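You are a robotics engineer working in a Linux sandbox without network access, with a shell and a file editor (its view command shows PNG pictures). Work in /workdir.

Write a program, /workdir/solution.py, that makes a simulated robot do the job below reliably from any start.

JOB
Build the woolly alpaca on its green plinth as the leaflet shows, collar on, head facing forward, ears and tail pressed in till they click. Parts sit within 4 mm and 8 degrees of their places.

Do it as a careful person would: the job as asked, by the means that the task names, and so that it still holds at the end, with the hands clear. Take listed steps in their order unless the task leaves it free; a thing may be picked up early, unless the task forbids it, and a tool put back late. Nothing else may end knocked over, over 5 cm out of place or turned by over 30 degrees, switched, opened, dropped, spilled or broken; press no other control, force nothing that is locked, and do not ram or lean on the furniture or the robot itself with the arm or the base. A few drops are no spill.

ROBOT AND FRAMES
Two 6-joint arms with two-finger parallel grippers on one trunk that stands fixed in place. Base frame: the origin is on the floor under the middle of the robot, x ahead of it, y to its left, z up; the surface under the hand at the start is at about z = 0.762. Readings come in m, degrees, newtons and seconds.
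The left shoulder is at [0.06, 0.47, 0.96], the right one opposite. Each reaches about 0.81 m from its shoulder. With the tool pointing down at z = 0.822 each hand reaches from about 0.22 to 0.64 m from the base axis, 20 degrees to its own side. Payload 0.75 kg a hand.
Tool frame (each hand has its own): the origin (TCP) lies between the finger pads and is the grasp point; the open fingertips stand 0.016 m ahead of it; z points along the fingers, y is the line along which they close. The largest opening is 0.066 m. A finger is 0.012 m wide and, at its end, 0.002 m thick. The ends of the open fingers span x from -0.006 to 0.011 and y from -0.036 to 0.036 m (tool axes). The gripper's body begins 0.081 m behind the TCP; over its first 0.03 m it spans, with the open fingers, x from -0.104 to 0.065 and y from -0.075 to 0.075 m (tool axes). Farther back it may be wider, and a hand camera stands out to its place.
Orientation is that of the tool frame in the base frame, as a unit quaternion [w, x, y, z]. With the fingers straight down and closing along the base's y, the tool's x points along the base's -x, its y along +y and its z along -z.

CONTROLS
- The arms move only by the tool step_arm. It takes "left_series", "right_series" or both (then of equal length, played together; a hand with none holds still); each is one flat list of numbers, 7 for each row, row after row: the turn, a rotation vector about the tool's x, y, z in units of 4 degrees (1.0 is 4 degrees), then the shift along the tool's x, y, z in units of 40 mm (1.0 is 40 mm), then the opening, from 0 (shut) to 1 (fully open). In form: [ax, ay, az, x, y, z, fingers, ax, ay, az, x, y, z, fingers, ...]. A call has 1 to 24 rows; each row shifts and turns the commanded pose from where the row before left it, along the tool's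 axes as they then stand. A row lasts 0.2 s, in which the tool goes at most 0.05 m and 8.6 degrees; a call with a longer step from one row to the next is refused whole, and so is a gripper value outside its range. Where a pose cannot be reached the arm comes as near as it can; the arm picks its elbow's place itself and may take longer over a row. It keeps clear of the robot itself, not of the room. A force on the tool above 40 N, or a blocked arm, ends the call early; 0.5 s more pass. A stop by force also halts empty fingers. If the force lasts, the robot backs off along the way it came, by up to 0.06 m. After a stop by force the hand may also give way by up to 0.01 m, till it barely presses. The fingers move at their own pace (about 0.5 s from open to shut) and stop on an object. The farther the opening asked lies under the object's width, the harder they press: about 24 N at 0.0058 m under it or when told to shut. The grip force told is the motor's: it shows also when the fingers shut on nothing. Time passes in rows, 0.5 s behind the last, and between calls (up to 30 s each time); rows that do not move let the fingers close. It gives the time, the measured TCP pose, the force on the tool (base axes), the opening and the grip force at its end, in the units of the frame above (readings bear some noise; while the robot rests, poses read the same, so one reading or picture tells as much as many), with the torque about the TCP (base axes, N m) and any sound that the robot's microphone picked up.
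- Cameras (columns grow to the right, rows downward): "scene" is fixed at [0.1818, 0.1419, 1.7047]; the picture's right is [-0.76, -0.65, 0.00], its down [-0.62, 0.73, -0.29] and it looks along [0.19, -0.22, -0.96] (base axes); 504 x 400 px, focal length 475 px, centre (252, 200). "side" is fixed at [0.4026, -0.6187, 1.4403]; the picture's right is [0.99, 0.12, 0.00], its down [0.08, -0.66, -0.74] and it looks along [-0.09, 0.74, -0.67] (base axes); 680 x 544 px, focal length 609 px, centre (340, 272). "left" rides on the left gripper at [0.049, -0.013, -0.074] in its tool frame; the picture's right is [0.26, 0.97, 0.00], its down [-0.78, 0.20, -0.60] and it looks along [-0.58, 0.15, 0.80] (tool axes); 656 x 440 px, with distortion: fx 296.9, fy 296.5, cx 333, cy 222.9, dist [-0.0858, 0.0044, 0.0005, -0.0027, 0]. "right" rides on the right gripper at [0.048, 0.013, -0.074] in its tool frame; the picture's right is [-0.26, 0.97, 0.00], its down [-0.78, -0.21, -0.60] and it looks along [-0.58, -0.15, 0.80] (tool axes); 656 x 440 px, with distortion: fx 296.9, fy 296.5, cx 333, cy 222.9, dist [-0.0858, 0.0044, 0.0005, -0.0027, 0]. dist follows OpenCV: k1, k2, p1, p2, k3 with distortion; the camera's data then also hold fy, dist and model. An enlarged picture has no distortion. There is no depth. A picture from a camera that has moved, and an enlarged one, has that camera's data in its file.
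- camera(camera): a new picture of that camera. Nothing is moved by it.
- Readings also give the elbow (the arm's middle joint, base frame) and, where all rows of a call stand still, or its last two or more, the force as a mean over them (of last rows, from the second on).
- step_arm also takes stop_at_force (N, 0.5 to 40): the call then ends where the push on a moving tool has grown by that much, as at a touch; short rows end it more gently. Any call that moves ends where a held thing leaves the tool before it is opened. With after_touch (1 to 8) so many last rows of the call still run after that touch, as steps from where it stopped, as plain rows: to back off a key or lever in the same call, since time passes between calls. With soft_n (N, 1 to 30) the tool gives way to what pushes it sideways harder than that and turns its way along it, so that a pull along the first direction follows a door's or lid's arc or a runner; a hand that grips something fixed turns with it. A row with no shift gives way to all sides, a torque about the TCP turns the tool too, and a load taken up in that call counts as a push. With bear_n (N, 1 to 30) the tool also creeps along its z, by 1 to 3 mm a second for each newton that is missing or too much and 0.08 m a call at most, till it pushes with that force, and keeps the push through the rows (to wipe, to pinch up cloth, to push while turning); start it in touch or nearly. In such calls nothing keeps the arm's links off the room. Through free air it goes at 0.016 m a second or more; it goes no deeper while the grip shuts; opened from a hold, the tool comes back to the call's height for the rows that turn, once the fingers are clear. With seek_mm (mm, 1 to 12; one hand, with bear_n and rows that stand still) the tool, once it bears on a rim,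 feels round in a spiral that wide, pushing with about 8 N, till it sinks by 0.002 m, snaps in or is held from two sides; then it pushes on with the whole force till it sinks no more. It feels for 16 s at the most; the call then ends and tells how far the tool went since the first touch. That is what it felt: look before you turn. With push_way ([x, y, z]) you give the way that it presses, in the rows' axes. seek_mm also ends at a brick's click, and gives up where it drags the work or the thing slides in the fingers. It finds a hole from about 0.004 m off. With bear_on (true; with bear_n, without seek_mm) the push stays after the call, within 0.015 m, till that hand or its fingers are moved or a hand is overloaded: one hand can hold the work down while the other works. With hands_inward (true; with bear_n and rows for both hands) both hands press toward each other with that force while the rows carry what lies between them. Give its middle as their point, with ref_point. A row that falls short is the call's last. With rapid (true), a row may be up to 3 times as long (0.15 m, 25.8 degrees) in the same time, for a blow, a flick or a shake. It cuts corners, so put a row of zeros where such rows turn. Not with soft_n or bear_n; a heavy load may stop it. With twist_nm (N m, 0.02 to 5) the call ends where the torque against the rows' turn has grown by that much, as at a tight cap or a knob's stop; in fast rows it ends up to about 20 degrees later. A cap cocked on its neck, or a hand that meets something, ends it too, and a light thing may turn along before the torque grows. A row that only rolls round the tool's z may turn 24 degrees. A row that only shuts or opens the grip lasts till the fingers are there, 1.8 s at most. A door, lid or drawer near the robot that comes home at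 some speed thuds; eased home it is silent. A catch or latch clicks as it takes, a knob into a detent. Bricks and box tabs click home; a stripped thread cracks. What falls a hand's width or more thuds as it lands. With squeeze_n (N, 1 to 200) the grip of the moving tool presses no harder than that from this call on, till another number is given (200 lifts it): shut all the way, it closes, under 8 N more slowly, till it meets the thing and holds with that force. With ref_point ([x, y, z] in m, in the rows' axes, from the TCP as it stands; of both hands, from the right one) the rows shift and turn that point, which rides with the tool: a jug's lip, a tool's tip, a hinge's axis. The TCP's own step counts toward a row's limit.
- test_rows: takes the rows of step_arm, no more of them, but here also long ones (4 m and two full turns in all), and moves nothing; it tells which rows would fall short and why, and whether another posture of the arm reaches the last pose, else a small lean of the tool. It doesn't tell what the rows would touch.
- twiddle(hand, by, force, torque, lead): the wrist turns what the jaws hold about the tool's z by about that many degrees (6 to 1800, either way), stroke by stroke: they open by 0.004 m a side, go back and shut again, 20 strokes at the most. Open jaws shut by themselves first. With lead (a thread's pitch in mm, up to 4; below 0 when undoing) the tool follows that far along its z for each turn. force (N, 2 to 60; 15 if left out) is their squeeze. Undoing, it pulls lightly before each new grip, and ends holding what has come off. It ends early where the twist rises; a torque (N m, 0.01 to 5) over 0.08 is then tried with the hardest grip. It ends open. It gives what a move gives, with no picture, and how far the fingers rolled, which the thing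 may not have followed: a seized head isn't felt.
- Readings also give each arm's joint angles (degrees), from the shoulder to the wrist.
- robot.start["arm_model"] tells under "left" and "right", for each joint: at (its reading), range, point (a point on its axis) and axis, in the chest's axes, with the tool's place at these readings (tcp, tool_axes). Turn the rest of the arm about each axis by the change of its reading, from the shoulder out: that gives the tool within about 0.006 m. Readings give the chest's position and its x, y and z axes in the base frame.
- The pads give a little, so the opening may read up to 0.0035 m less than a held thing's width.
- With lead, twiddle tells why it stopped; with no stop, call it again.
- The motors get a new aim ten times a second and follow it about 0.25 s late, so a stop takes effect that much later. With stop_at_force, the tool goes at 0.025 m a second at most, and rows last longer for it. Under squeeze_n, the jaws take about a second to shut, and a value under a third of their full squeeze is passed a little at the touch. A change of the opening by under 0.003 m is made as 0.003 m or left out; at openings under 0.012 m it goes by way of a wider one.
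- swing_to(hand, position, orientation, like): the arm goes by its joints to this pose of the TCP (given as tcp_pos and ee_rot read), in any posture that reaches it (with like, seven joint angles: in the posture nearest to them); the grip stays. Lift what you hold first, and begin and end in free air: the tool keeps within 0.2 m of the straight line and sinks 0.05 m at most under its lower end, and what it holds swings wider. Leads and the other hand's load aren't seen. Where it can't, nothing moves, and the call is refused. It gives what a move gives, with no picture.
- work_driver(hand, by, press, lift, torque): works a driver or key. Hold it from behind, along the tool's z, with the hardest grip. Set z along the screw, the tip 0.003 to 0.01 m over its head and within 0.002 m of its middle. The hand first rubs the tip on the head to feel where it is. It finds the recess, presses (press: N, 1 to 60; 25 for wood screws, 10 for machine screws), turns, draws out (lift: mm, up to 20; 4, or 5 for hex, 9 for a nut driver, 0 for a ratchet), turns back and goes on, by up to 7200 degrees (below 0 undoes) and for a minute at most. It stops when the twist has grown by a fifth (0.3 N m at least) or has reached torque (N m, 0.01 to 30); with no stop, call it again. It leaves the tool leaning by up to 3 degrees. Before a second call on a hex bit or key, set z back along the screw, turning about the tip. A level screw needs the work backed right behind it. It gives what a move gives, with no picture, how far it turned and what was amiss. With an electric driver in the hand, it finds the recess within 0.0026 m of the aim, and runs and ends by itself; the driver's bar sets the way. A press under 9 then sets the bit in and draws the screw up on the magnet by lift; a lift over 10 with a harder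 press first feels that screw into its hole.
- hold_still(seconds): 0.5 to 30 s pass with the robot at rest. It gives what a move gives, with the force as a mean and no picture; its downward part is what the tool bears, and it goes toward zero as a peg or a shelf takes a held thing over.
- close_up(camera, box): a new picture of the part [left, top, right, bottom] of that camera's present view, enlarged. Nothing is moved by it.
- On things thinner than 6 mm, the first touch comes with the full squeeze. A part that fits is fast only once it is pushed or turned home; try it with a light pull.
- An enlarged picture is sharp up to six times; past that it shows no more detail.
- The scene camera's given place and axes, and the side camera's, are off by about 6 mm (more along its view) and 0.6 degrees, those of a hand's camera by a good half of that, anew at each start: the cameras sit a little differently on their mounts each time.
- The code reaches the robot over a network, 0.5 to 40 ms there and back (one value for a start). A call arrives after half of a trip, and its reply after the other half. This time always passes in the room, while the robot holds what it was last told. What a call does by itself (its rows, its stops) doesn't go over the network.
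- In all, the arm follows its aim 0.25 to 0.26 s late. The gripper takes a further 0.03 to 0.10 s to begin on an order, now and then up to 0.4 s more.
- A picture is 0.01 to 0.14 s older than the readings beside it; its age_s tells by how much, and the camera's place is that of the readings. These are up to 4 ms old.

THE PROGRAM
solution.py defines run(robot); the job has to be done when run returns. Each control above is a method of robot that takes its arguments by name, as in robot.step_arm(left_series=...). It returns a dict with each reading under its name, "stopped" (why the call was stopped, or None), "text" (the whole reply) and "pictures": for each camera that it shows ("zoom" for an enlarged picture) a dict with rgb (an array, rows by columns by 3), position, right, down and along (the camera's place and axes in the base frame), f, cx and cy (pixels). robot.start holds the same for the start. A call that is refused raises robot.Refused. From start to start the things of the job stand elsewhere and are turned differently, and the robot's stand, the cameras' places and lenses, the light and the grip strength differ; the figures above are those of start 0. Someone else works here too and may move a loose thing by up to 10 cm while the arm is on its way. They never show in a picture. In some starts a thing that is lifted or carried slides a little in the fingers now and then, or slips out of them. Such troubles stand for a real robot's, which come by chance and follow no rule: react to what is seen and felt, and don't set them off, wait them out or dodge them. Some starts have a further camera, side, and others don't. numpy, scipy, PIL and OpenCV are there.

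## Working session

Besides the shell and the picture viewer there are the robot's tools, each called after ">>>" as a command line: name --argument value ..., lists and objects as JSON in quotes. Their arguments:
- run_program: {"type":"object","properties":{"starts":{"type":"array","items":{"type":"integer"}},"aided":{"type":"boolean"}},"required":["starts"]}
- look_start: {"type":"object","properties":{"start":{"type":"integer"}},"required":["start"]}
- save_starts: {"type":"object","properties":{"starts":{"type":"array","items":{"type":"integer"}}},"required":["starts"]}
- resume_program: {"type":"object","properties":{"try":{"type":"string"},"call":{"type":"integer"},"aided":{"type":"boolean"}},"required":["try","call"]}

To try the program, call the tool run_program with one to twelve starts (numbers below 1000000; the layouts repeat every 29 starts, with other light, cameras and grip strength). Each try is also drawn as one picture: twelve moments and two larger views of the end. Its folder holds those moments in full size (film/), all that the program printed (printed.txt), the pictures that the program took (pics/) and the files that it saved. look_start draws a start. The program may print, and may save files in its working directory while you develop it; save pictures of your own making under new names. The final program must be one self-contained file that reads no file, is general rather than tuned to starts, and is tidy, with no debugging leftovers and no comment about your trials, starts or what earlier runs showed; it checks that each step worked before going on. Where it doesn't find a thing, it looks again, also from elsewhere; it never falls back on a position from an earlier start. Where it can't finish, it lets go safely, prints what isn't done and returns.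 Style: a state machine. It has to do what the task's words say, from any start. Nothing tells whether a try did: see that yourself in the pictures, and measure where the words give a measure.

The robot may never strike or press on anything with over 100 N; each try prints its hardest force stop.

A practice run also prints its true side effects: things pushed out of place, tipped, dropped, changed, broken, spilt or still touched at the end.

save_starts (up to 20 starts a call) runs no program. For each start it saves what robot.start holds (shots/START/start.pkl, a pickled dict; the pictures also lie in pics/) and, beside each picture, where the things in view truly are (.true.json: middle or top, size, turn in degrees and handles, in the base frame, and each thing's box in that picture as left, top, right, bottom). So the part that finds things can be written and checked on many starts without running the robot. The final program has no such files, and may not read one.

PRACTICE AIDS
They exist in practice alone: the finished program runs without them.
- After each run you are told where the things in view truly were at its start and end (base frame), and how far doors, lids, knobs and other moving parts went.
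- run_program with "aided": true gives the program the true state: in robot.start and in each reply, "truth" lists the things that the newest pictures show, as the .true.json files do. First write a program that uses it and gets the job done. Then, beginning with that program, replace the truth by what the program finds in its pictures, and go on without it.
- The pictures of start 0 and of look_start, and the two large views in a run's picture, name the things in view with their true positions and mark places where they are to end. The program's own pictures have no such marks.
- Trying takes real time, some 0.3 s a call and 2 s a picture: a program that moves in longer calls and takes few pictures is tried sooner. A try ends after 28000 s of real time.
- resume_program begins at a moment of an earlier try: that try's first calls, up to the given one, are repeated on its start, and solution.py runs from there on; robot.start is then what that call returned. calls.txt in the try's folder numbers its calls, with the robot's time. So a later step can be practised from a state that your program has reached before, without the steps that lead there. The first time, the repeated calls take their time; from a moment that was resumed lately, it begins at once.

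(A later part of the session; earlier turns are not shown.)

View /workdir/m.png

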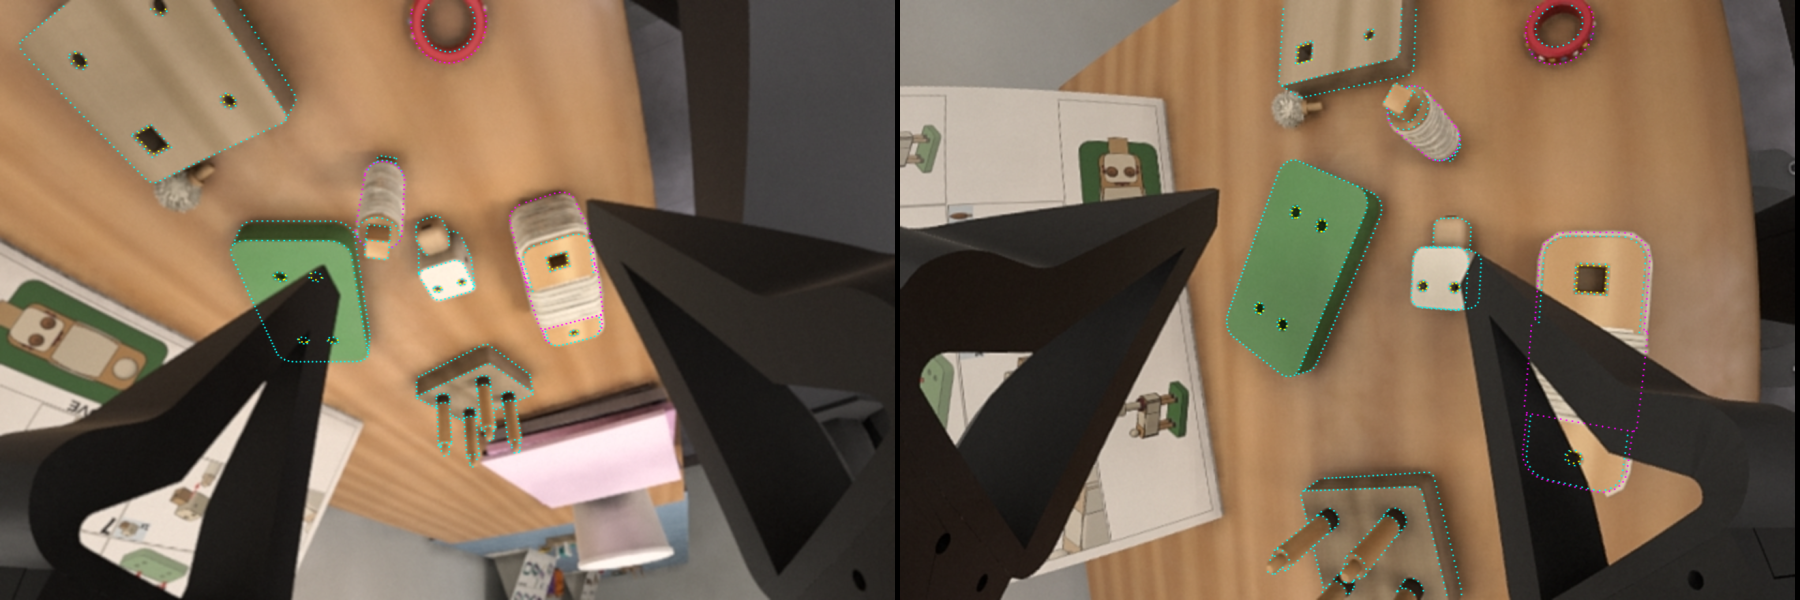

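```bash
cd /workdir; ls; ls src dev runs; cat src/a_geometry.py
```

```text
dev
lay0.png
lay1.png
m.png
mont.py
pics
plotlay.py
runs
shots
solution.py
src
start0
tab.py
tab2.py
dev:
__pycache__
base.py
calib.pkl
calib.py
dims.py
kin0.py
meas.py
ortho.py
ortho2.py

runs:
002_start1
004_start0
005_start0
006_start0
007_start0
008_start13
008_start29
008_start4
008_start8
009_start0
009_start4
010_start0
010_start4

src:
a_geometry.py
b_vision.py
c_parts.py
import math
from collections import namedtuple
from functools import cached_property

import cv2
import numpy as np
from scipy.spatial import ConvexHull

cv2.setNumThreads(1)

MM = 1e-3
DEG = math.pi / 180
TABLE_Z = 0.762
UP = np.array([0.0, 0.0, 1.0])
HANDS = ("left", "right")


# ----------------------------------------------------------------------------------------------
# Rigid transforms
# ----------------------------------------------------------------------------------------------

def rot_x(a):
    c, s = math.cos(a), math.sin(a)
    return np.array([[1, 0, 0], [0, c, -s], [0, s, c]])


def rot_y(a):
    c, s = math.cos(a), math.sin(a)
    return np.array([[c, 0, s], [0, 1, 0], [-s, 0, c]])


def rot_z(a):
    c, s = math.cos(a), math.sin(a)
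    return np.array([[c, -s, 0], [s, c, 0], [0, 0, 1]])


def rot_exp(v):
    return cv2.Rodrigues(np.array(v, float))[0]


def rot_log(R):
    v = 0.5 * np.array([R[2, 1] - R[1, 2], R[0, 2] - R[2, 0], R[1, 0] - R[0, 1]])
    s, c = norm(v), 0.5 * (R[0, 0] + R[1, 1] + R[2, 2] - 1)
    if s < 1e-4:
        return v if c > 0 else cv2.Rodrigues(np.array(R, float))[0].ravel()
    return v * (math.atan2(s, c) / s)


def rot_between(a, b):
    """The shortest turn that takes direction a to direction b."""
    axis = cross(a, b)
    return rot_exp(unit(axis) * math.atan2(norm(axis), float(np.dot(a, b))))


def norm(v):
    return math.sqrt(float(np.dot(v, v)))


def unit(v):
    return np.asarray(v, float) / max(norm(v), 1e-12)


def cross(a, b):
    return np.array([a[1] * b[2] - a[2] * b[1], a[2] * b[0] - a[0] * b[2], a[0] * b[1] - a[1] * b[0]])


def skew(v):
    return np.array([[0, -v[2], v[1]], [v[2], 0, -v[0]], [-v[1], v[0], 0]])


def angle_between(a, b):
    return math.atan2(norm(cross(a, b)), float(np.dot(a, b)))


def heading(v):
    return math.atan2(v[1], v[0])


def wrap(a, period=2 * math.pi):
    return (a + period / 2) % period - period / 2


def pose(R=None, p=(0, 0, 0)):
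    T = np.eye(4)
    if R is not None:
        T[:3, :3] = R
    T[:3, 3] = p
    return T


def inverse(T):
    return pose(T[:3, :3].T, -T[:3, :3].T @ T[:3, 3])


def apply(T, points):
    return np.asarray(points, float) @ T[:3, :3].T + T[:3, 3]


def shifted(T, d):
    return pose(T[:3, :3], T[:3, 3] + d)


def nudged(T, twist):
    """T shifted by twist[:3] and turned about its own origin by twist[3:], in its parent's axes."""
    return pose(rot_exp(twist[3:]) @ T[:3, :3], T[:3, 3] + twist[:3])


def twist_between(A, B):
    """The twist that nudges A to B."""
    return np.concatenate([B[:3, 3] - A[:3, 3], rot_log(B[:3, :3] @ A[:3, :3].T)])


def spread(shift_mm, turn_deg, pivot=None):
    """A twist's covariance; the turns are about pivot (measured from the origin) if one is given."""
    sigma = np.concatenate([np.broadcast_to(shift_mm, 3) * MM, np.broadcast_to(turn_deg, 3) * DEG])
    A = np.eye(6)
    if pivot is not None:
        A[:3, 3:] = skew(pivot)
    return A @ np.diag(sigma ** 2) @ A.T


class Frame:
    """A rigid thing, placed relative to its parent or, without one, in the base frame."""

    def __init__(self, name, local=None, parent=None, shape=None):
        self.name, self.parent, self.shape = name, parent, shape
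        self.local = np.eye(4) if local is None else local

    @property
    def world(self):
        return self.local if self.parent is None else self.parent.world @ self.local

    def chain(self):
        return [self] if self.parent is None else [self] + self.parent.chain()

    def hang_on(self, parent):
        world = self.world
        self.parent = parent
        self.local = world if parent is None else inverse(parent.world) @ world


# ----------------------------------------------------------------------------------------------
# Shapes: edges to look for and convex pieces that hide them (built in millimetres)
# ----------------------------------------------------------------------------------------------

ANY_EDGE, HUE_EDGE, DARK_INSIDE = range(3)
Piece = namedtuple("Piece", "normals offsets centre radius corners")


def outline(half_x, half_y, radius, steps):
    """A rounded rectangle, counterclockwise."""
    points = []
    for k, (sx, sy) in enumerate(((1, 1), (-1, 1), (-1, -1), (1, -1))):
        a = (k + np.linspace(0, 1, steps + 1)) * math.pi / 2
        points.append(np.c_[sx * (half_x - radius) + radius * np.cos(a),
                            sy * (half_y - radius) + radius * np.sin(a)])
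    return np.vstack(points)


def ring_points(rings, steps, place):
    """Rings are (z, radius) or (z, half_x, half_y, corner radius)."""
    layers = []
    for z, *size in rings:
        flat = outline(*(size * 3 if len(size) == 1 else size), steps)
        layers.append(np.c_[flat, np.full(len(flat), z)])
    layers = np.array(layers)
    distinct = np.abs(layers - np.roll(layers, 1, axis=1)).max(axis=(0, 2)) > 1e-6
    return apply(np.eye(4) if place is None else place, layers[:, distinct]) * MM


def convex_piece(points):
    hull = ConvexHull(points)
    planes = hull.equations[np.unique(np.round(hull.equations, 5), axis=0, return_index=True)[1]]
    corners = points[hull.vertices]
    centre = (corners.min(0) + corners.max(0)) / 2
    return Piece(planes[:, :3], planes[:, 3], centre, np.linalg.norm(corners - centre, axis=1).max(), corners)


class Shape:
    """Each edge is a row: start, end, the normals of its two faces, sharp, cue, tolerance."""

    def __init__(self):
        self.edges = np.zeros((0, 15))
        self.pieces = []

    def add_edges(self, start, end, first, second, sharp, cue, tolerance):
        start, end, first, second = (np.reshape(v, (-1, 3)) for v in (start, end, first, second))
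        rows = np.c_[start, end, first, second, np.tile([sharp, cue, tolerance * MM], (len(start), 1))]
        self.edges = np.vstack([self.edges, rows])

    def block(self, rings, place=None):
        self.pieces.append(convex_piece(ring_points(rings, 3, place).reshape(-1, 3)))
        return self

    def solid(self, rings, place=None, creases=(), unseen=(), cue=ANY_EDGE, tolerance=0.1):
        """A convex solid through rings of rising z; creases and unseen list rings by their index."""
        P = ring_points(rings, 10, place)
        Q = np.roll(P, -1, axis=1)
        sides = np.cross(Q[1:] - P[:-1], P[1:] - Q[:-1])
        sides /= np.maximum(np.linalg.norm(sides, axis=2, keepdims=True), 1e-15)
        cap = np.broadcast_to(UP if place is None else place[:3, 2], P[:1].shape)
        faces = np.concatenate([-cap, sides, cap])
        for k in range(len(rings)):
            if k not in unseen:
                self.add_edges(P[k], Q[k], faces[k], faces[k + 1], k in creases,
                               cue, tolerance)
        self.add_edges(P[:-1], P[1:], np.roll(sides, 1, axis=1), sides, False, cue, tolerance)
        return self.block(rings, place)

    def hole(self, x, y, z, half, chamfer, square=False):
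        """A chamfered hole in a top face."""
        rings = [(z - d, h, h, 0 if square else h) for d, h in ((chamfer, half), (0, half + chamfer))]
        P = ring_points(rings, 4, pose(p=(x, y, 0)))
        Q = np.roll(P, -1, axis=1)
        inward = -np.cross(Q[1] - P[0], P[1] - Q[0])
        inward /= np.linalg.norm(inward, axis=1, keepdims=True)
        top = np.broadcast_to(UP, P[1].shape)
        self.add_edges(P[1], Q[1], top, top, True, ANY_EDGE, 0.15)
        self.add_edges(P[0], Q[0], inward, inward, 2, DARK_INSIDE, 0.1)
        return self
```

```bash
cd /workdir; cat src/b_vision.py; cat src/c_parts.py
```

```text
# ----------------------------------------------------------------------------------------------
# Fitting shapes to pictures
# ----------------------------------------------------------------------------------------------

Samples = namedtuple("Samples", "points tangents cues tolerances")


class Shot:
    """One picture, with the frame of the camera that took it."""

    def __init__(self, picture, camera):
        self.camera, self.rgb = camera, np.ascontiguousarray(picture["rgb"])
        self.focal = np.array([picture["f"], picture.get("fy", picture["f"])])
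        self.centre = np.array([picture["cx"], picture["cy"]]) - 0.5
        self.dist = picture.get("dist")
        self.size = np.array(self.rgb.shape[1::-1])
        self.smooth = cv2.GaussianBlur(self.rgb.astype(np.float32), (0, 0), 0.9)

    def project(self, points):
        """Pixels and depths of points given in the base frame."""
        T = self.camera.world
        local = (np.reshape(points, (-1, 3)) - T[:3, 3]) @ T[:3, :3]
        flat = local[:, :2] / np.maximum(local[:, 2:], 1e-3)
        if self.dist is not None:
            k1, k2, p1, p2 = self.dist[:4]
            x, y = flat.T
            r2 = np.minimum(x * x + y * y, 3.0)
            gain = 1 + k1 * r2 + k2 * r2 * r2
            flat = np.c_[x * gain + 2 * p1 * x * y + p2 * (r2 + 2 * x * x),
                         y * gain + 2 * p2 * x * y + p1 * (r2 + 2 * y * y)]
        return flat * self.focal + self.centre, local[:, 2]

    def shows(self, points, margin=3):
        pixels, depth = self.project(points)
        return (depth > 0.02) & (pixels > margin).all(1) & (pixels < self.size - 1 - margin).all(1)

    def colours(self, pixels):
        grid = np.asarray(pixels, np.float32)
        return cv2.remap(self.smooth, grid, None, cv2.INTER_LINEAR, borderMode=cv2.BORDER_REPLICATE)

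    @cached_property
    def edge_maps(self):
        """At half size, how plainly an edge runs in each of eight directions."""
        dx, dy = (cv2.Sobel(self.smooth, cv2.CV_32F, *order, scale=0.125) for order in ((1, 0), (0, 1)))
        total = np.ones((1, 3), np.float32)
        xx, xy, yy = (cv2.transform(v, total) for v in (dx * dx, dx * dy, dy * dy))
        size, angle = cv2.cartToPolar(xx - yy, 2 * xy)
        level = cv2.blur(cv2.transform(self.smooth, total), (7, 7)) / 1.73 + 40
        size = np.sqrt(size)
        strength = np.clip(((size - 0.6 * cv2.blur(size, (9, 9))) / level - 0.003) / 0.012, 0, 1)
        strength = (strength * 200).astype(np.uint8)
        sector = (angle * (8 / math.pi)).astype(np.uint8) % 16
        maps = []
        for k in range(8):
            gain = np.zeros(256, np.uint8)
            gain[(2 * k + np.arange(-2, 2)) % 16] = 170, 255, 255, 170
            found = cv2.dilate(cv2.multiply(strength, cv2.LUT(sector, gain), scale=1 / 255), np.ones((3, 3)))
            maps.append(cv2.GaussianBlur(cv2.resize(found, None, fx=0.5, fy=0.5, interpolation=cv2.INTER_AREA),
                                         (0, 0), 0.7))
        maps = np.array(maps, np.int16)
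        return np.maximum(maps - maps.sum(0, dtype=np.int16) // 12, 0).astype(np.uint8)

    def normals(self, points, tangents):
        """Pixels of edge points, their depths, and the edges' normals in the picture."""
        pixels, depth = self.project(points)
        along = self.project(points + 1e-4 * tangents)[0] - pixels
        along /= np.maximum(np.linalg.norm(along, axis=1, keepdims=True), 1e-12)
        return pixels, depth, np.c_[-along[:, 1], along[:, 0]]


def hidden(points, eye, things, margin=-0.35 * MM):
    """Which points (base frame) the things hide from the eye."""
    out = np.zeros(len(points), bool)
    rays = eye - points
    lengths = np.einsum("ij,ij->i", rays, rays)
    for thing in things:
        T = thing.world
        for piece in thing.shape.pieces:
            to_centre = apply(T, piece.centre) - points
            t = np.clip(np.einsum("ij,ij->i", to_centre, rays) / lengths, 0, 1)
            miss = to_centre - t[:, None] * rays
            near = np.nonzero((np.einsum("ij,ij->i", miss, miss) < (piece.radius + abs(margin)) ** 2) & ~out)[0]
            if not len(near):
                continue
            normals = piece.normals @ T[:3, :3].T
            height = (points[near] - T[:3, 3]) @ normals.T + (piece.offsets - margin)
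            rate = rays[near] @ normals.T
            cut = -height / np.where(np.abs(rate) < 1e-12, 1e-12, rate)
            enter = np.where(rate < 0, cut, 0).max(1)
            leave = np.where(rate >= 0, cut, 1).min(1)
            out[near[enter < leave]] = True
    return out


def edge_samples(shot, thing, blockers, spacing=5.0, most=260):
    """Points on the thing's edges that the shot should show, in the thing's own frame.

    The tangents run so that the normal in the picture points out of the outline."""
    T, eye = thing.world, shot.camera.world[:3, 3]
    edges = thing.shape.edges
    to_eye = apply(inverse(T), eye) - edges[:, :3]
    to_eye /= np.linalg.norm(to_eye, axis=1, keepdims=True)
    first, second = (np.einsum("ij,ij->i", to_eye, edges[:, k:k + 3]) for k in (6, 9))
    rim = (first > 0) != (second > 0)
    seen = rim | ((edges[:, 12] > 0) & (np.minimum(first, second) > 0.12))
    edges, flip = edges[seen], (rim & (first > 0))[seen]
    span = edges[:, 3:6] - edges[:, :3]
    depth = max(norm(eye - T[:3, 3]), 0.04)
    lengths = np.linalg.norm(np.cross(span, to_eye[seen]), axis=1) * shot.focal[0] / depth
    ends = np.cumsum(lengths)
    if not len(ends):
        return Samples(np.zeros((0, 3)), np.zeros((0, 3)), np.zeros(0, int), np.zeros(0))
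    step = max(spacing, ends[-1] / (2 * most))
    marks = np.arange(step / 2, ends[-1], step)
    k = np.searchsorted(ends, marks)
    points = edges[k, 3:6] - span[k] * ((ends[k] - marks) / lengths[k])[:, None]
    tangents = span[k] / np.linalg.norm(span[k], axis=1, keepdims=True) * np.where(flip[k], -1, 1)[:, None]
    keep = np.nonzero(shot.shows(apply(T, points)))[0]
    lifted = apply(T, points[keep] + np.outer(edges[k[keep], 12] == 2, UP) * 1.2 * MM)
    keep = keep[~hidden(lifted, eye, blockers)]
    if len(keep) > most:
        keep = keep[np.linspace(0, len(keep) - 1, most).astype(int)]
    return Samples(points[keep], tangents[keep], edges[k[keep], 13].astype(int), edges[k[keep], 14])


def edge_candidates(shot, pixels, normals, cues, reach, keep=4):
    """The strongest edges across each sample: their offsets in pixels and their merits (0 to 1)."""
    steps = np.arange(-reach - 2, reach + 3, dtype=np.float32)
    line = pixels[:, None] + steps[None, :, None] * normals[:, None]
    along = 1.3 * np.c_[normals[:, 1], -normals[:, 0]][:, None]
    before, middle, after = (shot.colours(line + k * along) for k in (-1, 0, 1))
    colour = (before + middle + after) / 3
    slope = (colour[:, 2:] - colour[:, :-2]) / 2
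    colour = colour[:, 1:-1]
    level = np.sqrt((colour * colour).sum(2))
    size = np.sqrt((slope * slope).sum(2))
    aslant = np.sqrt(((after - before)[:, 1:-1] ** 2).sum(2)) / 2.6
    brighter = (slope * colour).sum(2) / (level + 1e-3)
    hue = np.sqrt(np.maximum(size * size - brighter * brighter, 0))
    strength = np.choose(cues[:, None], [np.hypot(size, 2 * hue), 5 * hue, brighter]) * (aslant < 0.6 * size)
    strength = (strength / (level + 40))[:, 1:-1]
    low, peak, high = size[:, :-2], size[:, 1:-1], size[:, 2:]
    merit = np.where((peak > low) & (peak >= high), np.clip((strength - 0.008) / 0.04, 0, None), 0)
    offsets = steps[2:-2] + 0.5 * (low - high) / np.minimum(low - 2 * peak + high, -1e-6)
    best = np.argsort(-merit, axis=1)[:, :keep]
    merit = np.take_along_axis(merit, best, 1)
    return np.take_along_axis(offsets, best, 1), merit / (0.5 + merit)


class Match:
    """The samples of one thing in one shot, with the edges found near them."""

    def __init__(self, shot, thing, blockers):
        self.shot, self.thing = shot, thing
        self.samples = edge_samples(shot, thing, blockers)
        self.count = len(self.samples.points)
        self.agree = 0.0

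    def search(self, reach):
        T = self.thing.world
        self.pixels, depth, self.normals = self.shot.normals(apply(T, self.samples.points),
                                                             self.samples.tangents @ T[:3, :3].T)
        self.sigma = np.hypot(0.4, self.samples.tolerances * self.shot.focal[0] / depth)
        self.offsets, self.merits = edge_candidates(self.shot, self.pixels, self.normals, self.samples.cues, reach)

    def linearise(self, free, blur):
        """Jacobian, residuals and weights of the samples, each drawn to the edges within about blur."""
        points = apply(self.thing.world, self.samples.points)
        pixels, depth = self.shot.project(points)
        gaps = self.offsets - np.einsum("ij,ij->i", pixels - self.pixels, self.normals)[:, None]
        width = np.hypot(1.5 * self.sigma, blur)[:, None]
        pull = self.merits * np.exp(-0.5 * (gaps / width) ** 2)
        total = pull.sum(1)
        residuals = (pull * gaps).sum(1) / (total + 1e-9)
        trust = total / (total + 0.08)
        self.agree = float(np.mean(np.minimum(total / 0.3, 1)))
        C = self.shot.camera.world
        rays = (points - C[:3, 3]) / depth[:, None]
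        across = self.normals @ C[:3, :2].T
        gradient = across - np.einsum("ij,ij->i", across, rays)[:, None] * C[:3, 2]
        gradient *= (self.shot.focal[0] / depth)[:, None]
        jacobian = np.zeros((self.count, 6 * len(free)))
        moved, moving = self.thing.chain(), self.shot.camera.chain()
        for k, frame in enumerate(free):
            sign = (frame in moved) - (frame in moving)
            if sign:
                axes = np.eye(3) if frame.parent is None else frame.parent.world[:3, :3]
                arm = points - frame.world[:3, 3]
                jacobian[:, 6 * k:6 * k + 6] = sign * np.c_[gradient @ axes, np.cross(arm, gradient) @ axes]
        return jacobian, residuals, 0.3 * trust / (self.sigma ** 2 + 0.25 * blur ** 2)


Fit = namedtuple("Fit", "matches covariance")


def improve(matches, priors, blur, gain=1.0):
    """One Gauss-Newton step of the frames in priors; gives the information matrix."""
    free = list(priors)
    information = np.zeros((6 * len(free),) * 2)
    for k, frame in enumerate(free):
        information[6 * k:6 * k + 6, 6 * k:6 * k + 6] = np.linalg.inv(priors[frame][1])
    pull = information @ np.concatenate([twist_between(f.local, priors[f][0]) for f in free])
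    for match in matches:
        jacobian, residuals, weights = match.linearise(free, blur)
        information += gain * jacobian.T @ (jacobian * weights[:, None])
        pull += gain * jacobian.T @ (weights * residuals)
    step = np.linalg.solve(information, pull)
    for k, frame in enumerate(free):
        frame.local = nudged(frame.local, step[6 * k:6 * k + 6])
    return information


def fit(shots, things, blockers, priors, reach=8):
    """Moves the frames in priors, {frame: (pose, covariance)}, till the things' edges lie on the shots'."""
    for span, blurs in ((reach, (reach / 2, reach / 3, reach / 4.5)), (5, (1.5, 1.0, 0.6, 0.5))):
        matches = [m for m in (Match(s, t, blockers) for s in shots for t in things) if m.count >= 4]
        for match in matches:
            match.search(span)
        for blur in blurs:
            information = improve(matches, priors, blur)
    full = np.linalg.inv(information)
    return Fit(matches, {f: full[6 * k:6 * k + 6, 6 * k:6 * k + 6] for k, f in enumerate(priors)})


def direction_bins(normals):
    return np.round(np.arctan2(normals[:, 1], normals[:, 0]) * (8 / math.pi)).astype(int) % 8


def slide(maps, layers, pixels, low, high):
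    """The mean of maps[layer] at the pixels (half size), for each shift from low to high."""
    height, width = maps.shape[1:]
    total = np.zeros((high[1] - low[1] + 1, high[0] - low[0] + 1), np.uint16)
    for layer, (x, y) in zip(layers, (np.round(pixels / 2 - 0.25).astype(int) + low).tolist()):
        x0, y0, x1, y1 = max(x, 0), max(y, 0), min(x + total.shape[1], width), min(y + total.shape[0], height)
        if x0 < x1 and y0 < y1:
            total[y0 - y:y1 - y, x0 - x:x1 - x] += maps[layer, y0:y1, x0:x1]
    return total.astype(np.float32) / (200 * max(len(pixels), 1))


def lock_on(shot, things, blockers, priors, span):
    """Finds the shift in the picture, up to span pixels, that suits the things best, and moves the frames so."""
    matches = [m for m in (Match(shot, t, blockers) for t in things) if m.count >= 4]
    if not matches:
        return 0.0
    for match in matches:
        match.search(1)
    pixels, normals = np.vstack([m.pixels for m in matches]), np.vstack([m.normals for m in matches])
    some = slice(None, None, 1 + len(pixels) // 300)
    half = int(span / 2) + 1
    score = slide(shot.edge_maps, direction_bins(normals[some]), pixels[some], (-half, -half), (half, half))
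    steps = np.arange(-half, half + 1) / half
    _, best, _, place = cv2.minMaxLoc(score * (1 - 0.15 * np.add.outer(steps ** 2, steps ** 2)))
    shift = 2.0 * (np.array(place) - half)
    for match in matches:
        match.offsets, match.merits = (match.normals @ shift)[:, None], np.ones((match.count, 1))
    for _ in range(2):
        improve(matches, priors, 1e3, 1e5)
    return best


# ----------------------------------------------------------------------------------------------
# The kit. Each part's origin lies on the face that it sits on, z up, x toward the alpaca's nose.
# ----------------------------------------------------------------------------------------------

LEG_HOLES = [(x, y, 22.0) for x in (40.0, -40.0) for y in (13.0, -13.0)]
RACK_HOLES = [(x, y, 24.0) for x in (24.0, -24.0) for y in (27.0, -27.0)]
EAR_HOLES = [(-5.0, y, 32.0) for y in (9.5, -9.5)]
NECK_HOLE, TAIL_HOLE = (40.0, 0.0, 44.0), (-46.0, 0.0, 44.0)
LEG_LENGTH, NECK_LENGTH = 55.0, 56.0


def slab(half_x, half_y, radius, height):
    return Shape().solid([(z, half_x - 0.25, half_y - 0.25, radius) for z in (0.25, height - 0.25)], creases=(1,))


def plinth_shape():
    shape = slab(75, 42, 13.8, 22)
    for place in LEG_HOLES:
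        shape.hole(*place, 4.1, 0.9)
    return shape


def parts_rack_shape():
    shape = slab(45, 50, 4.2, 24)
    for place, half in zip(RACK_HOLES, (3.3, 2.9, 6.4, 2.9)):
        shape.hole(*place, half, 1.1, square=half > 6)
    return shape


def leg_shape():
    return (Shape().solid([(-15, 2.4), (-13, 4), (0, 4)], unseen=(2,))
            .solid([(0, 7.25), (11, 7.25)], creases=(1,))
            .solid([(11, 6.85), (LEG_LENGTH, 6.85)], creases=(1,), unseen=(0,))
            .solid([(LEG_LENGTH, 4), (63.5, 4), (65.5, 2.4)], unseen=(0,)))


def body_shape():
    band = pose(rot_y(math.pi / 2), (0, 0, 22))
    return (Shape().solid([(z, 59.8, 21.7, 11) for z in (0.3, 43.8)], creases=(1,), unseen=(0,), tolerance=0.2)
            .solid([(z, 62, 23.9, 12.5) for z in (1.5, 40.5)], cue=HUE_EDGE, tolerance=0.7)
            .solid([(x, 24.2, 25.2, 4) for x in (-27.5, 17.5)], band, cue=HUE_EDGE, tolerance=0.7)
            .hole(*NECK_HOLE, 6.15, 0.9, square=True).hole(*TAIL_HOLE, 3.05, 0.9))


def neck_shape():
    return (Shape().solid([(z, 5.8, 5.8, 0) for z in (-14, 0)], unseen=(1,), tolerance=0.15)
            .solid([(0, 11), (NECK_LENGTH, 11)], creases=(1,))
            .solid([(3, 12.05), (54, 12.05)], cue=HUE_EDGE, tolerance=0.5)
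            .solid([(z, 5.8, 5.8, 0) for z in (NECK_LENGTH, 68)], creases=(1,), tolerance=0.15))


def head_shape():
    skull = [(z, 18 - d, 17 - d, 6.8 - d) for z, d in ((0, 0.6), (1.5, 0), (30.3, 0), (31.7, 0.5))]
    muzzle = [(z, 10.5 - d, 10 - d, 5.2 - d) for z, d in ((0, 2.5), (1, 1), (3.5, 0), (16, 0), (18.5, 1), (19.5, 2.5))]
    shape = Shape().solid(skull, creases=(3,), tolerance=0.3).solid(muzzle, pose(p=(26.5, 0, 0)), tolerance=0.4)
    for place in EAR_HOLES:
        shape.hole(*place, 2.55, 0.8)
    return shape


def ear_shape():
    return (Shape().solid([(-10, 1.7), (-9.2, 2.45), (0, 2.45)], unseen=(2,))
            .solid([(0, 4.5), (6, 5.95), (12, 6.2), (18, 5.5), (24, 4), (30, 1)], creases=(0,)))


def tail_shape():
    pompom = [(15 - 12.3 * math.cos(a), 12.3 * math.sin(a)) for a in np.linspace(0.15, math.pi - 0.15, 10)]
    return (Shape().solid([(-12, 2.2), (-11.2, 2.95), (0, 2.95)], unseen=(2,))
            .solid([(0, 5.2), (5, 5.2)], creases=(0,), unseen=(1,))
            .solid(pompom, cue=HUE_EDGE, tolerance=0.7))


def collar_shape():
    shape = Shape().solid([(0, 17.2), (1.3, 18.4), (9.7, 18.4), (11, 17.2)], cue=HUE_EDGE, tolerance=0.3)
    rim = ring_points([(10.6, 12.8)], 8, None)[0]
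    top = np.broadcast_to(UP, rim.shape)
    shape.add_edges(rim, np.roll(rim, -1, axis=0), top, top, True, ANY_EDGE, 0.4)
    shape.pieces = []
    for k in range(6):
        shape.block([(z, 2.2, 8, 0) for z in (0.5, 10.5)], pose(rot_z(k * math.pi / 3)) @ pose(p=(14.2, 0, 0)))
    return shape


SHAPES = {"plinth": plinth_shape(), "leg rack": slab(45, 50, 4.2, 24), "parts rack": parts_rack_shape(),
          "leg": leg_shape(), "body": body_shape(), "neck": neck_shape(), "head": head_shape(),
          "ear": ear_shape(), "tail": tail_shape(), "collar": collar_shape()}
```

```bash
cd /workdir; cat dev/base.py; cat dev/meas.py; cat dev/calib.py; cat solution.py; cat tab.py
```

```text
import numpy as np, cv2, time, pickle, math
from scipy.spatial.transform import Rotation as Rot
np.set_printoptions(precision=4,suppress=True,linewidth=200)
def Rx(a): c,s=math.cos(a),math.sin(a); return np.array([[1,0,0],[0,c,-s],[0,s,c]])
def Ry(a): c,s=math.cos(a),math.sin(a); return np.array([[c,0,s],[0,1,0],[-s,0,c]])
def Rz(a): c,s=math.cos(a),math.sin(a); return np.array([[c,-s,0],[s,c,0],[0,0,1]])
def T_(R=np.eye(3),p=(0,0,0)):
    T=np.eye(4);T[:3,:3]=R;T[:3,3]=p;return T
def inv(T): return T_(T[:3,:3].T,-T[:3,:3].T@T[:3,3])
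def rv(R): return Rot.from_matrix(R).as_rotvec()
def ex(v): return Rot.from_rotvec(v).as_matrix()
SG={'left':-1,'right':1}
def fk(h,q):
    s=SG[h];p=np.array([0.06,-0.47*s,0.96]);R=Rz(s*q[0])@Ry(q[1])
    p=p+R@[0.05955,0,0.3];R=R@Ry(q[2]);p=p+R@[0,0,0.3]
    R=R@Rz(s*q[3])@Ry(q[4])@Rz(s*q[5]);return T_(R,p+R@[0,0,0.1997])
LO=np.radians([-175,-104,2,-175,-105,-175]);HI=np.radians([175,70,178,175,126,175])
def ik(h,T):
    s=SG[h];w=T[:3,3]-0.1997*T[:3,2]-[0.06,-0.47*s,0.96]
    a=math.atan2(w[1],w[0]);r=math.hypot(w[0],w[1]);d=math.hypot(r,w[2])
    L1=math.hypot(.05955,.3);L2=.3;off=math.atan2(.05955,.3)
    c=(d*d-L1*L1-L2*L2)/(2*L1*L2)
    if abs(c)>1:return []
    e=math.acos(c);q1=math.atan2(r,w[2])-math.atan2(L2*math.sin(e),L1+L2*math.cos(e))-off;q2=e+off
    M=(Rz(a)@Ry(q1+q2)).T@T[:3,:3];out=[]
    for k in(1,-1):
        q4=k*math.acos(np.clip(M[2,2],-1,1));q3=math.atan2(k*M[1,2],k*M[0,2]);q5=math.atan2(k*M[2,1],-k*M[2,0])
        q=np.array([s*a,q1,q2,s*q3,q4,s*q5])
        if (q>=LO).all() and (q<=HI).all():out.append(q)
    return out
def pose(r,h):
    q=r[h+'_ee_rot'];return T_(Rot.from_quat([q[1],q[2],q[3],q[0]]).as_matrix(),r[h+'_tcp_pos'])
def joints(r,h): return np.radians(np.delete(r[h+'_joint angles'],2))
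def quat(R): q=Rot.from_matrix(R).as_quat();return [float(x) for x in (q[3],q[0],q[1],q[2])]
def q7(q): return [float(x) for x in np.insert(np.degrees(q),2,0)]
DOWN=np.diag([-1.,1,-1])
def rows(A,B,g,n=None,lin=0.03,ang=6):
    dp=B[:3,3]-A[:3,3];dr=rv(A[:3,:3].T@B[:3,:3])
    n=n or max(1,math.ceil(np.linalg.norm(dp)/lin),math.ceil(np.degrees(np.linalg.norm(dr))/ang))
    out=[];R=A[:3,:3]
    for i in range(n):
        out+=list(np.degrees(dr)/n/4)+list(R.T@dp/n/0.04)+[g];R=R@ex(dr/n)
    return [float(x) for x in out]
class Log:
    def __init__(s,robot): s.r=robot;s.L=[('start',{},robot.start,0)];s.start=robot.start;s.Refused=robot.Refused
    def __getattr__(s,n):
        def f(**k):
            t=time.time();r=getattr(s.r,n)(**k);s.L.append((n,k,r,time.time()-t));return r
        return f
    def save(s): pickle.dump(s.L,open('log.pkl','wb'))
def camT(p): 
    R=np.array([p['right'],p['down'],p['along']]).T;U,_,V=np.linalg.svd(R);return T_(U@V,p['position'])
def mount(r,h): return inv(pose(r,h))@camT(r['pictures'][h])
SH={'left':np.array([.06,.47,.96]),'right':np.array([.06,-.47,.96])}
def tool_at(h,p,tilt,yaw=0,az=None):
    """tool leaning outward by tilt (deg), camera on the far side for yaw=0"""
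    d=np.array(p)-SH[h];a=math.atan2(d[1],d[0]) if az is None else np.radians(az)
    return T_(Rz(a)@Ry(-np.radians(tilt))@Rz(np.radians(yaw))@DOWN,p)
def look(h,M,cam,tgt,roll=0,px=(0,-0.3)):
    z=np.array(tgt)-cam;z=z/np.linalg.norm(z);d=np.array(tgt)-SH[h];a=math.atan2(d[1],d[0])
    x=np.array([math.sin(a),-math.cos(a),0]);x=x-z*(x@z);x/=np.linalg.norm(x)
    R=np.array([x,np.cross(z,x),z]).T@Rz(np.radians(roll))
    v=np.array([px[0],px[1],1.]);v/=np.linalg.norm(v);ax=np.cross(v,[0,0,1])
    R=R@ex(ax/max(np.linalg.norm(ax),1e-9)*math.acos(v[2]))
    return T_(R,cam)@inv(M)
def proj(p,X,T=None):
    T=camT(p) if T is None else T;Y=(np.atleast_2d(X)-T[:3,3])@T[:3,:3];x=Y[:,:2]/Y[:,2:]
    if 'dist' in p:
        k1,k2,p1,p2,k3=p['dist'];r2=(x**2).sum(1);a,b=x.T;g=1+k1*r2+k2*r2*r2
        x=np.c_[a*g+2*p1*a*b+p2*(r2+2*a*a),b*g+p1*(r2+2*b*b)+2*p2*a*b]
    return x*[p['f'],p.get('fy',p['f'])]+[p['cx'],p['cy']]
def swing(robot,h,T,like=None):
    qs=ik(h,T)
    if not qs: print('no ik',T[:3,3]);return None
    q=min(qs,key=lambda q:abs(q[3])) if like is None else like
    try: return robot.swing_to(hand=h,position=[float(x) for x in T[:3,3]],orientation=quat(T[:3,:3]),like=q7(q))
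    except robot.Refused as e: print('refused',e);return None
def zoom(robot,c,pic,X,z):
    u=proj(pic,X)[0];H,W=pic['rgb'].shape[:2]
    u=np.clip(u,[W/z/2+.01,H/z/2+.01],[W-W/z/2-.01,H-H/z/2-.01])
    return robot.close_up(camera=c,box=[float(x) for x in (u[0]-W/z/2,u[1]-H/z/2,u[0]+W/z/2,u[1]+H/z/2)])
import sys,pickle,glob
for f in ('a_geometry','b_vision'): exec(open(f'/workdir/src/{f}.py').read())
np.set_printoptions(precision=2,suppress=True,linewidth=200)
def camT(p):
    R=np.array([p['right'],p['down'],p['along']]).T;U,_,V=np.linalg.svd(R);return pose(U@V,p['position'])
def load(run): return pickle.load(open(glob.glob(f'/workdir/runs/{run}*/log.pkl')[0],'rb'))
def overlay(shot,things,blockers,sc=2,crop=True,matches=None):
    im=cv2.resize(shot.rgb[:,:,::-1],None,fx=sc,fy=sc,interpolation=cv2.INTER_CUBIC).copy();U=[]
    for t in things:
        s=edge_samples(shot,t,blockers,3,600)
        if not len(s.points): continue
        u,_,n=shot.normals(apply(t.world,s.points),s.tangents@t.world[:3,:3].T);u=(u+.5)*sc-.5;U.append(u)
        for a,b,c in zip(u,n,s.cues):
            cv2.circle(im,tuple(int(x*16) for x in a),10,[(255,255,0),(255,0,255),(0,255,255)][c],-1,cv2.LINE_AA,4)
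    if crop and U:
        U=np.vstack(U);lo=np.maximum(U.min(0)-25,0).astype(int);hi=(U.max(0)+25).astype(int);im=im[lo[1]:hi[1],lo[0]:hi[0]]
    return im
def sheet(ims,cols,w=500,h=400,out='/workdir/m.png',labels=None):
    T=[]
    for k,i in enumerate(ims):
        s=min(w/i.shape[1],h/i.shape[0]);i=cv2.resize(i,None,fx=s,fy=s,interpolation=cv2.INTER_AREA if s<1 else cv2.INTER_CUBIC)[:h,:w]
        t=np.zeros((h,w,3),np.uint8);t[:i.shape[0],:i.shape[1]]=i
        if labels: cv2.putText(t,str(labels[k]),(3,13),0,0.45,(0,255,255),1,cv2.LINE_AA)
        T.append(t)
    while len(T)%cols:T.append(T[0]*0)
    cv2.imwrite(out,np.vstack([np.hstack(T[r:r+cols]) for r in range(0,len(T),cols)]))
import os,json
if os.path.exists('/workdir/m.png'): os.remove('/workdir/m.png')
def loadpic(run,k):
    f=glob.glob(f'/workdir/runs/{run}*/pics/{k:03d}_*.png')[0];p={a:np.array(b) if isinstance(b,list) else b for a,b in json.load(open(f[:-3]+'json')).items()};p['rgb']=cv2.imread(f)[:,:,::-1];return p
exec(open('/workdir/dev/meas.py').read());exec(open('/workdir/src/c_parts.py').read())
sys.path.insert(0,'/workdir/dev');import base as B
np.set_printoptions(precision=2,suppress=True,linewidth=200)
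NM={'alpaca plinth':('plinth',(0,0,11)),'parts rack':('parts rack',(0,0,12)),'leg rack':('leg rack',(0,0,12)),'alpaca leg':('leg',(0,0,25)),'alpaca body':('body',(0,0,22)),'alpaca neck':('neck',(0,0,27)),'alpaca head':('head',(10,0,16)),'beaded collar':('collar',(0,0,5.5))}
Z={'plinth':0,'parts rack':0,'leg rack':0,'leg':24,'body':2.3,'neck':14,'head':0,'collar':0}
def world(L):
    tr={}
    for l in L[:10]:
        for t in l[2].get('truth',[]): tr[t['name'],tuple(t['centre'])]=t
    things=[]
    for t in tr.values():
        if t['name'] in NM:
            n,c=NM[t['name']];R=rot_z(t['yaw']*DEG);p=np.array(t['centre'])-R@np.array(c)*MM;p[2]=TABLE_Z+Z[n]*MM
            things.append(Frame(n,pose(R,p),None,SHAPES[n]))
    Z6=[l[2]['pictures']['zoom'] for l in L[4:10]];cam=Frame('scene',camT(Z6[0]));shots=[Shot(p,cam) for p in Z6]
    pc={cam:(cam.local,spread(8,.7))}
    lock_on(shots[1],things,things,pc,50);fit(shots,things,things,pc)
    pr={**pc,**{t:(t.local,spread((.3,.3,.05),(.02,.02,.3) if t.name!='leg' else (1,1,.3))) for t in things}}
    r=fit(shots,things,things,pr)
    print('scene',twist_between(pc[cam][0],cam.local)/np.repeat([MM,DEG],3),[(m.thing.name,round(m.agree,2)) for m in r.matches if m.agree<.75])
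    return things
if __name__=='__main__':
  out={};ims=[]
  for run in sys.argv[1:]:
    L=load(run);things=world(L);last={}
    for l in L:
        if 'q' in l[1]: qc=l[1]['q'];lr=l[2]
        if l[0]=='camera' and l[1]['camera'] in HANDS:
            h=l[1]['camera'];p=l[2]['pictures'][h];M=B.mount(L[0][2],h);T0=camT(p)@inverse(M)
            best=None
            for E in [np.eye(4),last.get(h,np.eye(4))]:
                tool=Frame('t',T0@E);cam=Frame('c',M,tool);s=Shot(p,cam);pr={tool:(tool.local,spread(8,4))}
                lock_on(s,things,things,pr,40);fit([s],things,things,pr,14);r=fit([s],things,things,pr)
                sc=sum(m.agree*m.count for m in r.matches)/sum(m.count for m in r.matches)
                if best is None or sc>best[0]: best=sc,tool.local,s
            sc,T,s=best
            if sc>.5: last[h]=inverse(T0)@T
            q=B.joints(lr,h);out.setdefault((run,h),[]).append((q,qc,T0,T,sc,lr[h+'_ft_force'],lr[h+'_moment']))
            if len(out[run,h])<=16 and run==sys.argv[1]:print(h,np.degrees(q).round(),'%.2f'%sc,twist_between(T0,T)/np.repeat([MM,DEG],3),np.degrees(q-qc))
            if len(out[run,h])==3: ims.append(overlay(s,things,things,2,False))
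  pickle.dump(out,open('/workdir/dev/calib.pkl','wb'));sheet(ims[:2],2,900,600)
import sys; sys.path.insert(0,'/workdir/dev')
from base import *
def run(robot):
    robot=Log(robot);t=time.time()
    try: go(robot)
    finally: robot.save();print('wall',time.time()-t)
def jmove(robot,h,qa,qb,g=1,n=None):
    P=[fk(h,qa+(qb-qa)*k/20) for k in range(21)]
    n=n or max(1,math.ceil(20*max(max(np.linalg.norm(b[:3,3]-a[:3,3])/.045,np.linalg.norm(rv(a[:3,:3].T@b[:3,:3]))/.14) for a,b in zip(P,P[1:]))))
    P=[fk(h,qa+(qb-qa)*k/n) for k in range(n+1)];R=[rows(a,b,g,1) for a,b in zip(P,P[1:])]
    for k in range(0,n,24): r=robot.step_arm(**{h+'_series':sum(R[k:k+24],[])})
    robot.L[-1][1]['q']=qb
    return r
def go(robot):
    r=robot.start;rng=np.random.default_rng(1)
    PK={'right':T_(DOWN,[0.2,-0.5,1.08]),'left':T_(DOWN,[0.2,0.5,1.08])}
    for h in PK: swing(robot,h,PK[h])
    r=robot.camera(camera='scene');sc=r['pictures']['scene']
    tr={t['name']:np.array(t['centre']) for t in r['truth']}
    for x in (0.31,0.47):
        for y in (-0.17,0,0.17): zoom(robot,'scene',sc,[x,y,0.77],3.5)
    pl=tr['alpaca plinth']
    for h in PK:
        q=min(ik(h,PK[h]),key=lambda q:abs(q[3]));k=0
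        M=mount(robot.start,h)
        while k<16:
            p=np.array([rng.uniform(.25,.5),rng.uniform(-.25,.25),rng.uniform(.91,1.02)])
            T=tool_at(h,p,rng.uniform(-10,55),rng.uniform(-150,150));T[:3,:3]=Rx(rng.normal(0,.15))@T[:3,:3]
            qs=[a for a in ik(h,T) if abs(a[3])<1.3 and a[2]>.5];C=T@M;v=C[:3,:3].T@(pl-C[:3,3])
            if not qs or abs(v[0]/v[2])>.6 or not -.5<v[1]/v[2]<-.05 or v[2]<0 or (T@[-.104,0,-.081,1])[2]<.9 or (T@[-.104,0,-.081,1])[0]>.56: continue
            mid=(q+qs[0])/2;mid[1]-=.25
            jmove(robot,h,q,mid);jmove(robot,h,mid,qs[0]);q=qs[0];k+=1
            robot.camera(camera=h)
            if k==16:
                for j in range(6):
                    for d in (2,-4,2):
                        q2=q.copy();q2[j]+=np.radians(d);jmove(robot,h,q,q2,n=2);q=q2;robot.camera(camera=h)
        swing(robot,h,PK[h])
import json,glob,pickle
def things(s):
    out={}
    for c in ['scene','side','left','right']:
        try: d=json.load(open(f'shots/{s}/pics/000_{c}.true.json'))
        except: continue
        for t in d['things']:
            out[(t['name'],tuple(t['centre']))]=t
    return list(out.values()),d
if __name__=='__main__':
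  for s in range(0,4):
    T,d=things(s)
    print('start',s,[k for k in d])
    for t in T: print('  ',{k:v for k,v in t.items() if k!='box'})
```

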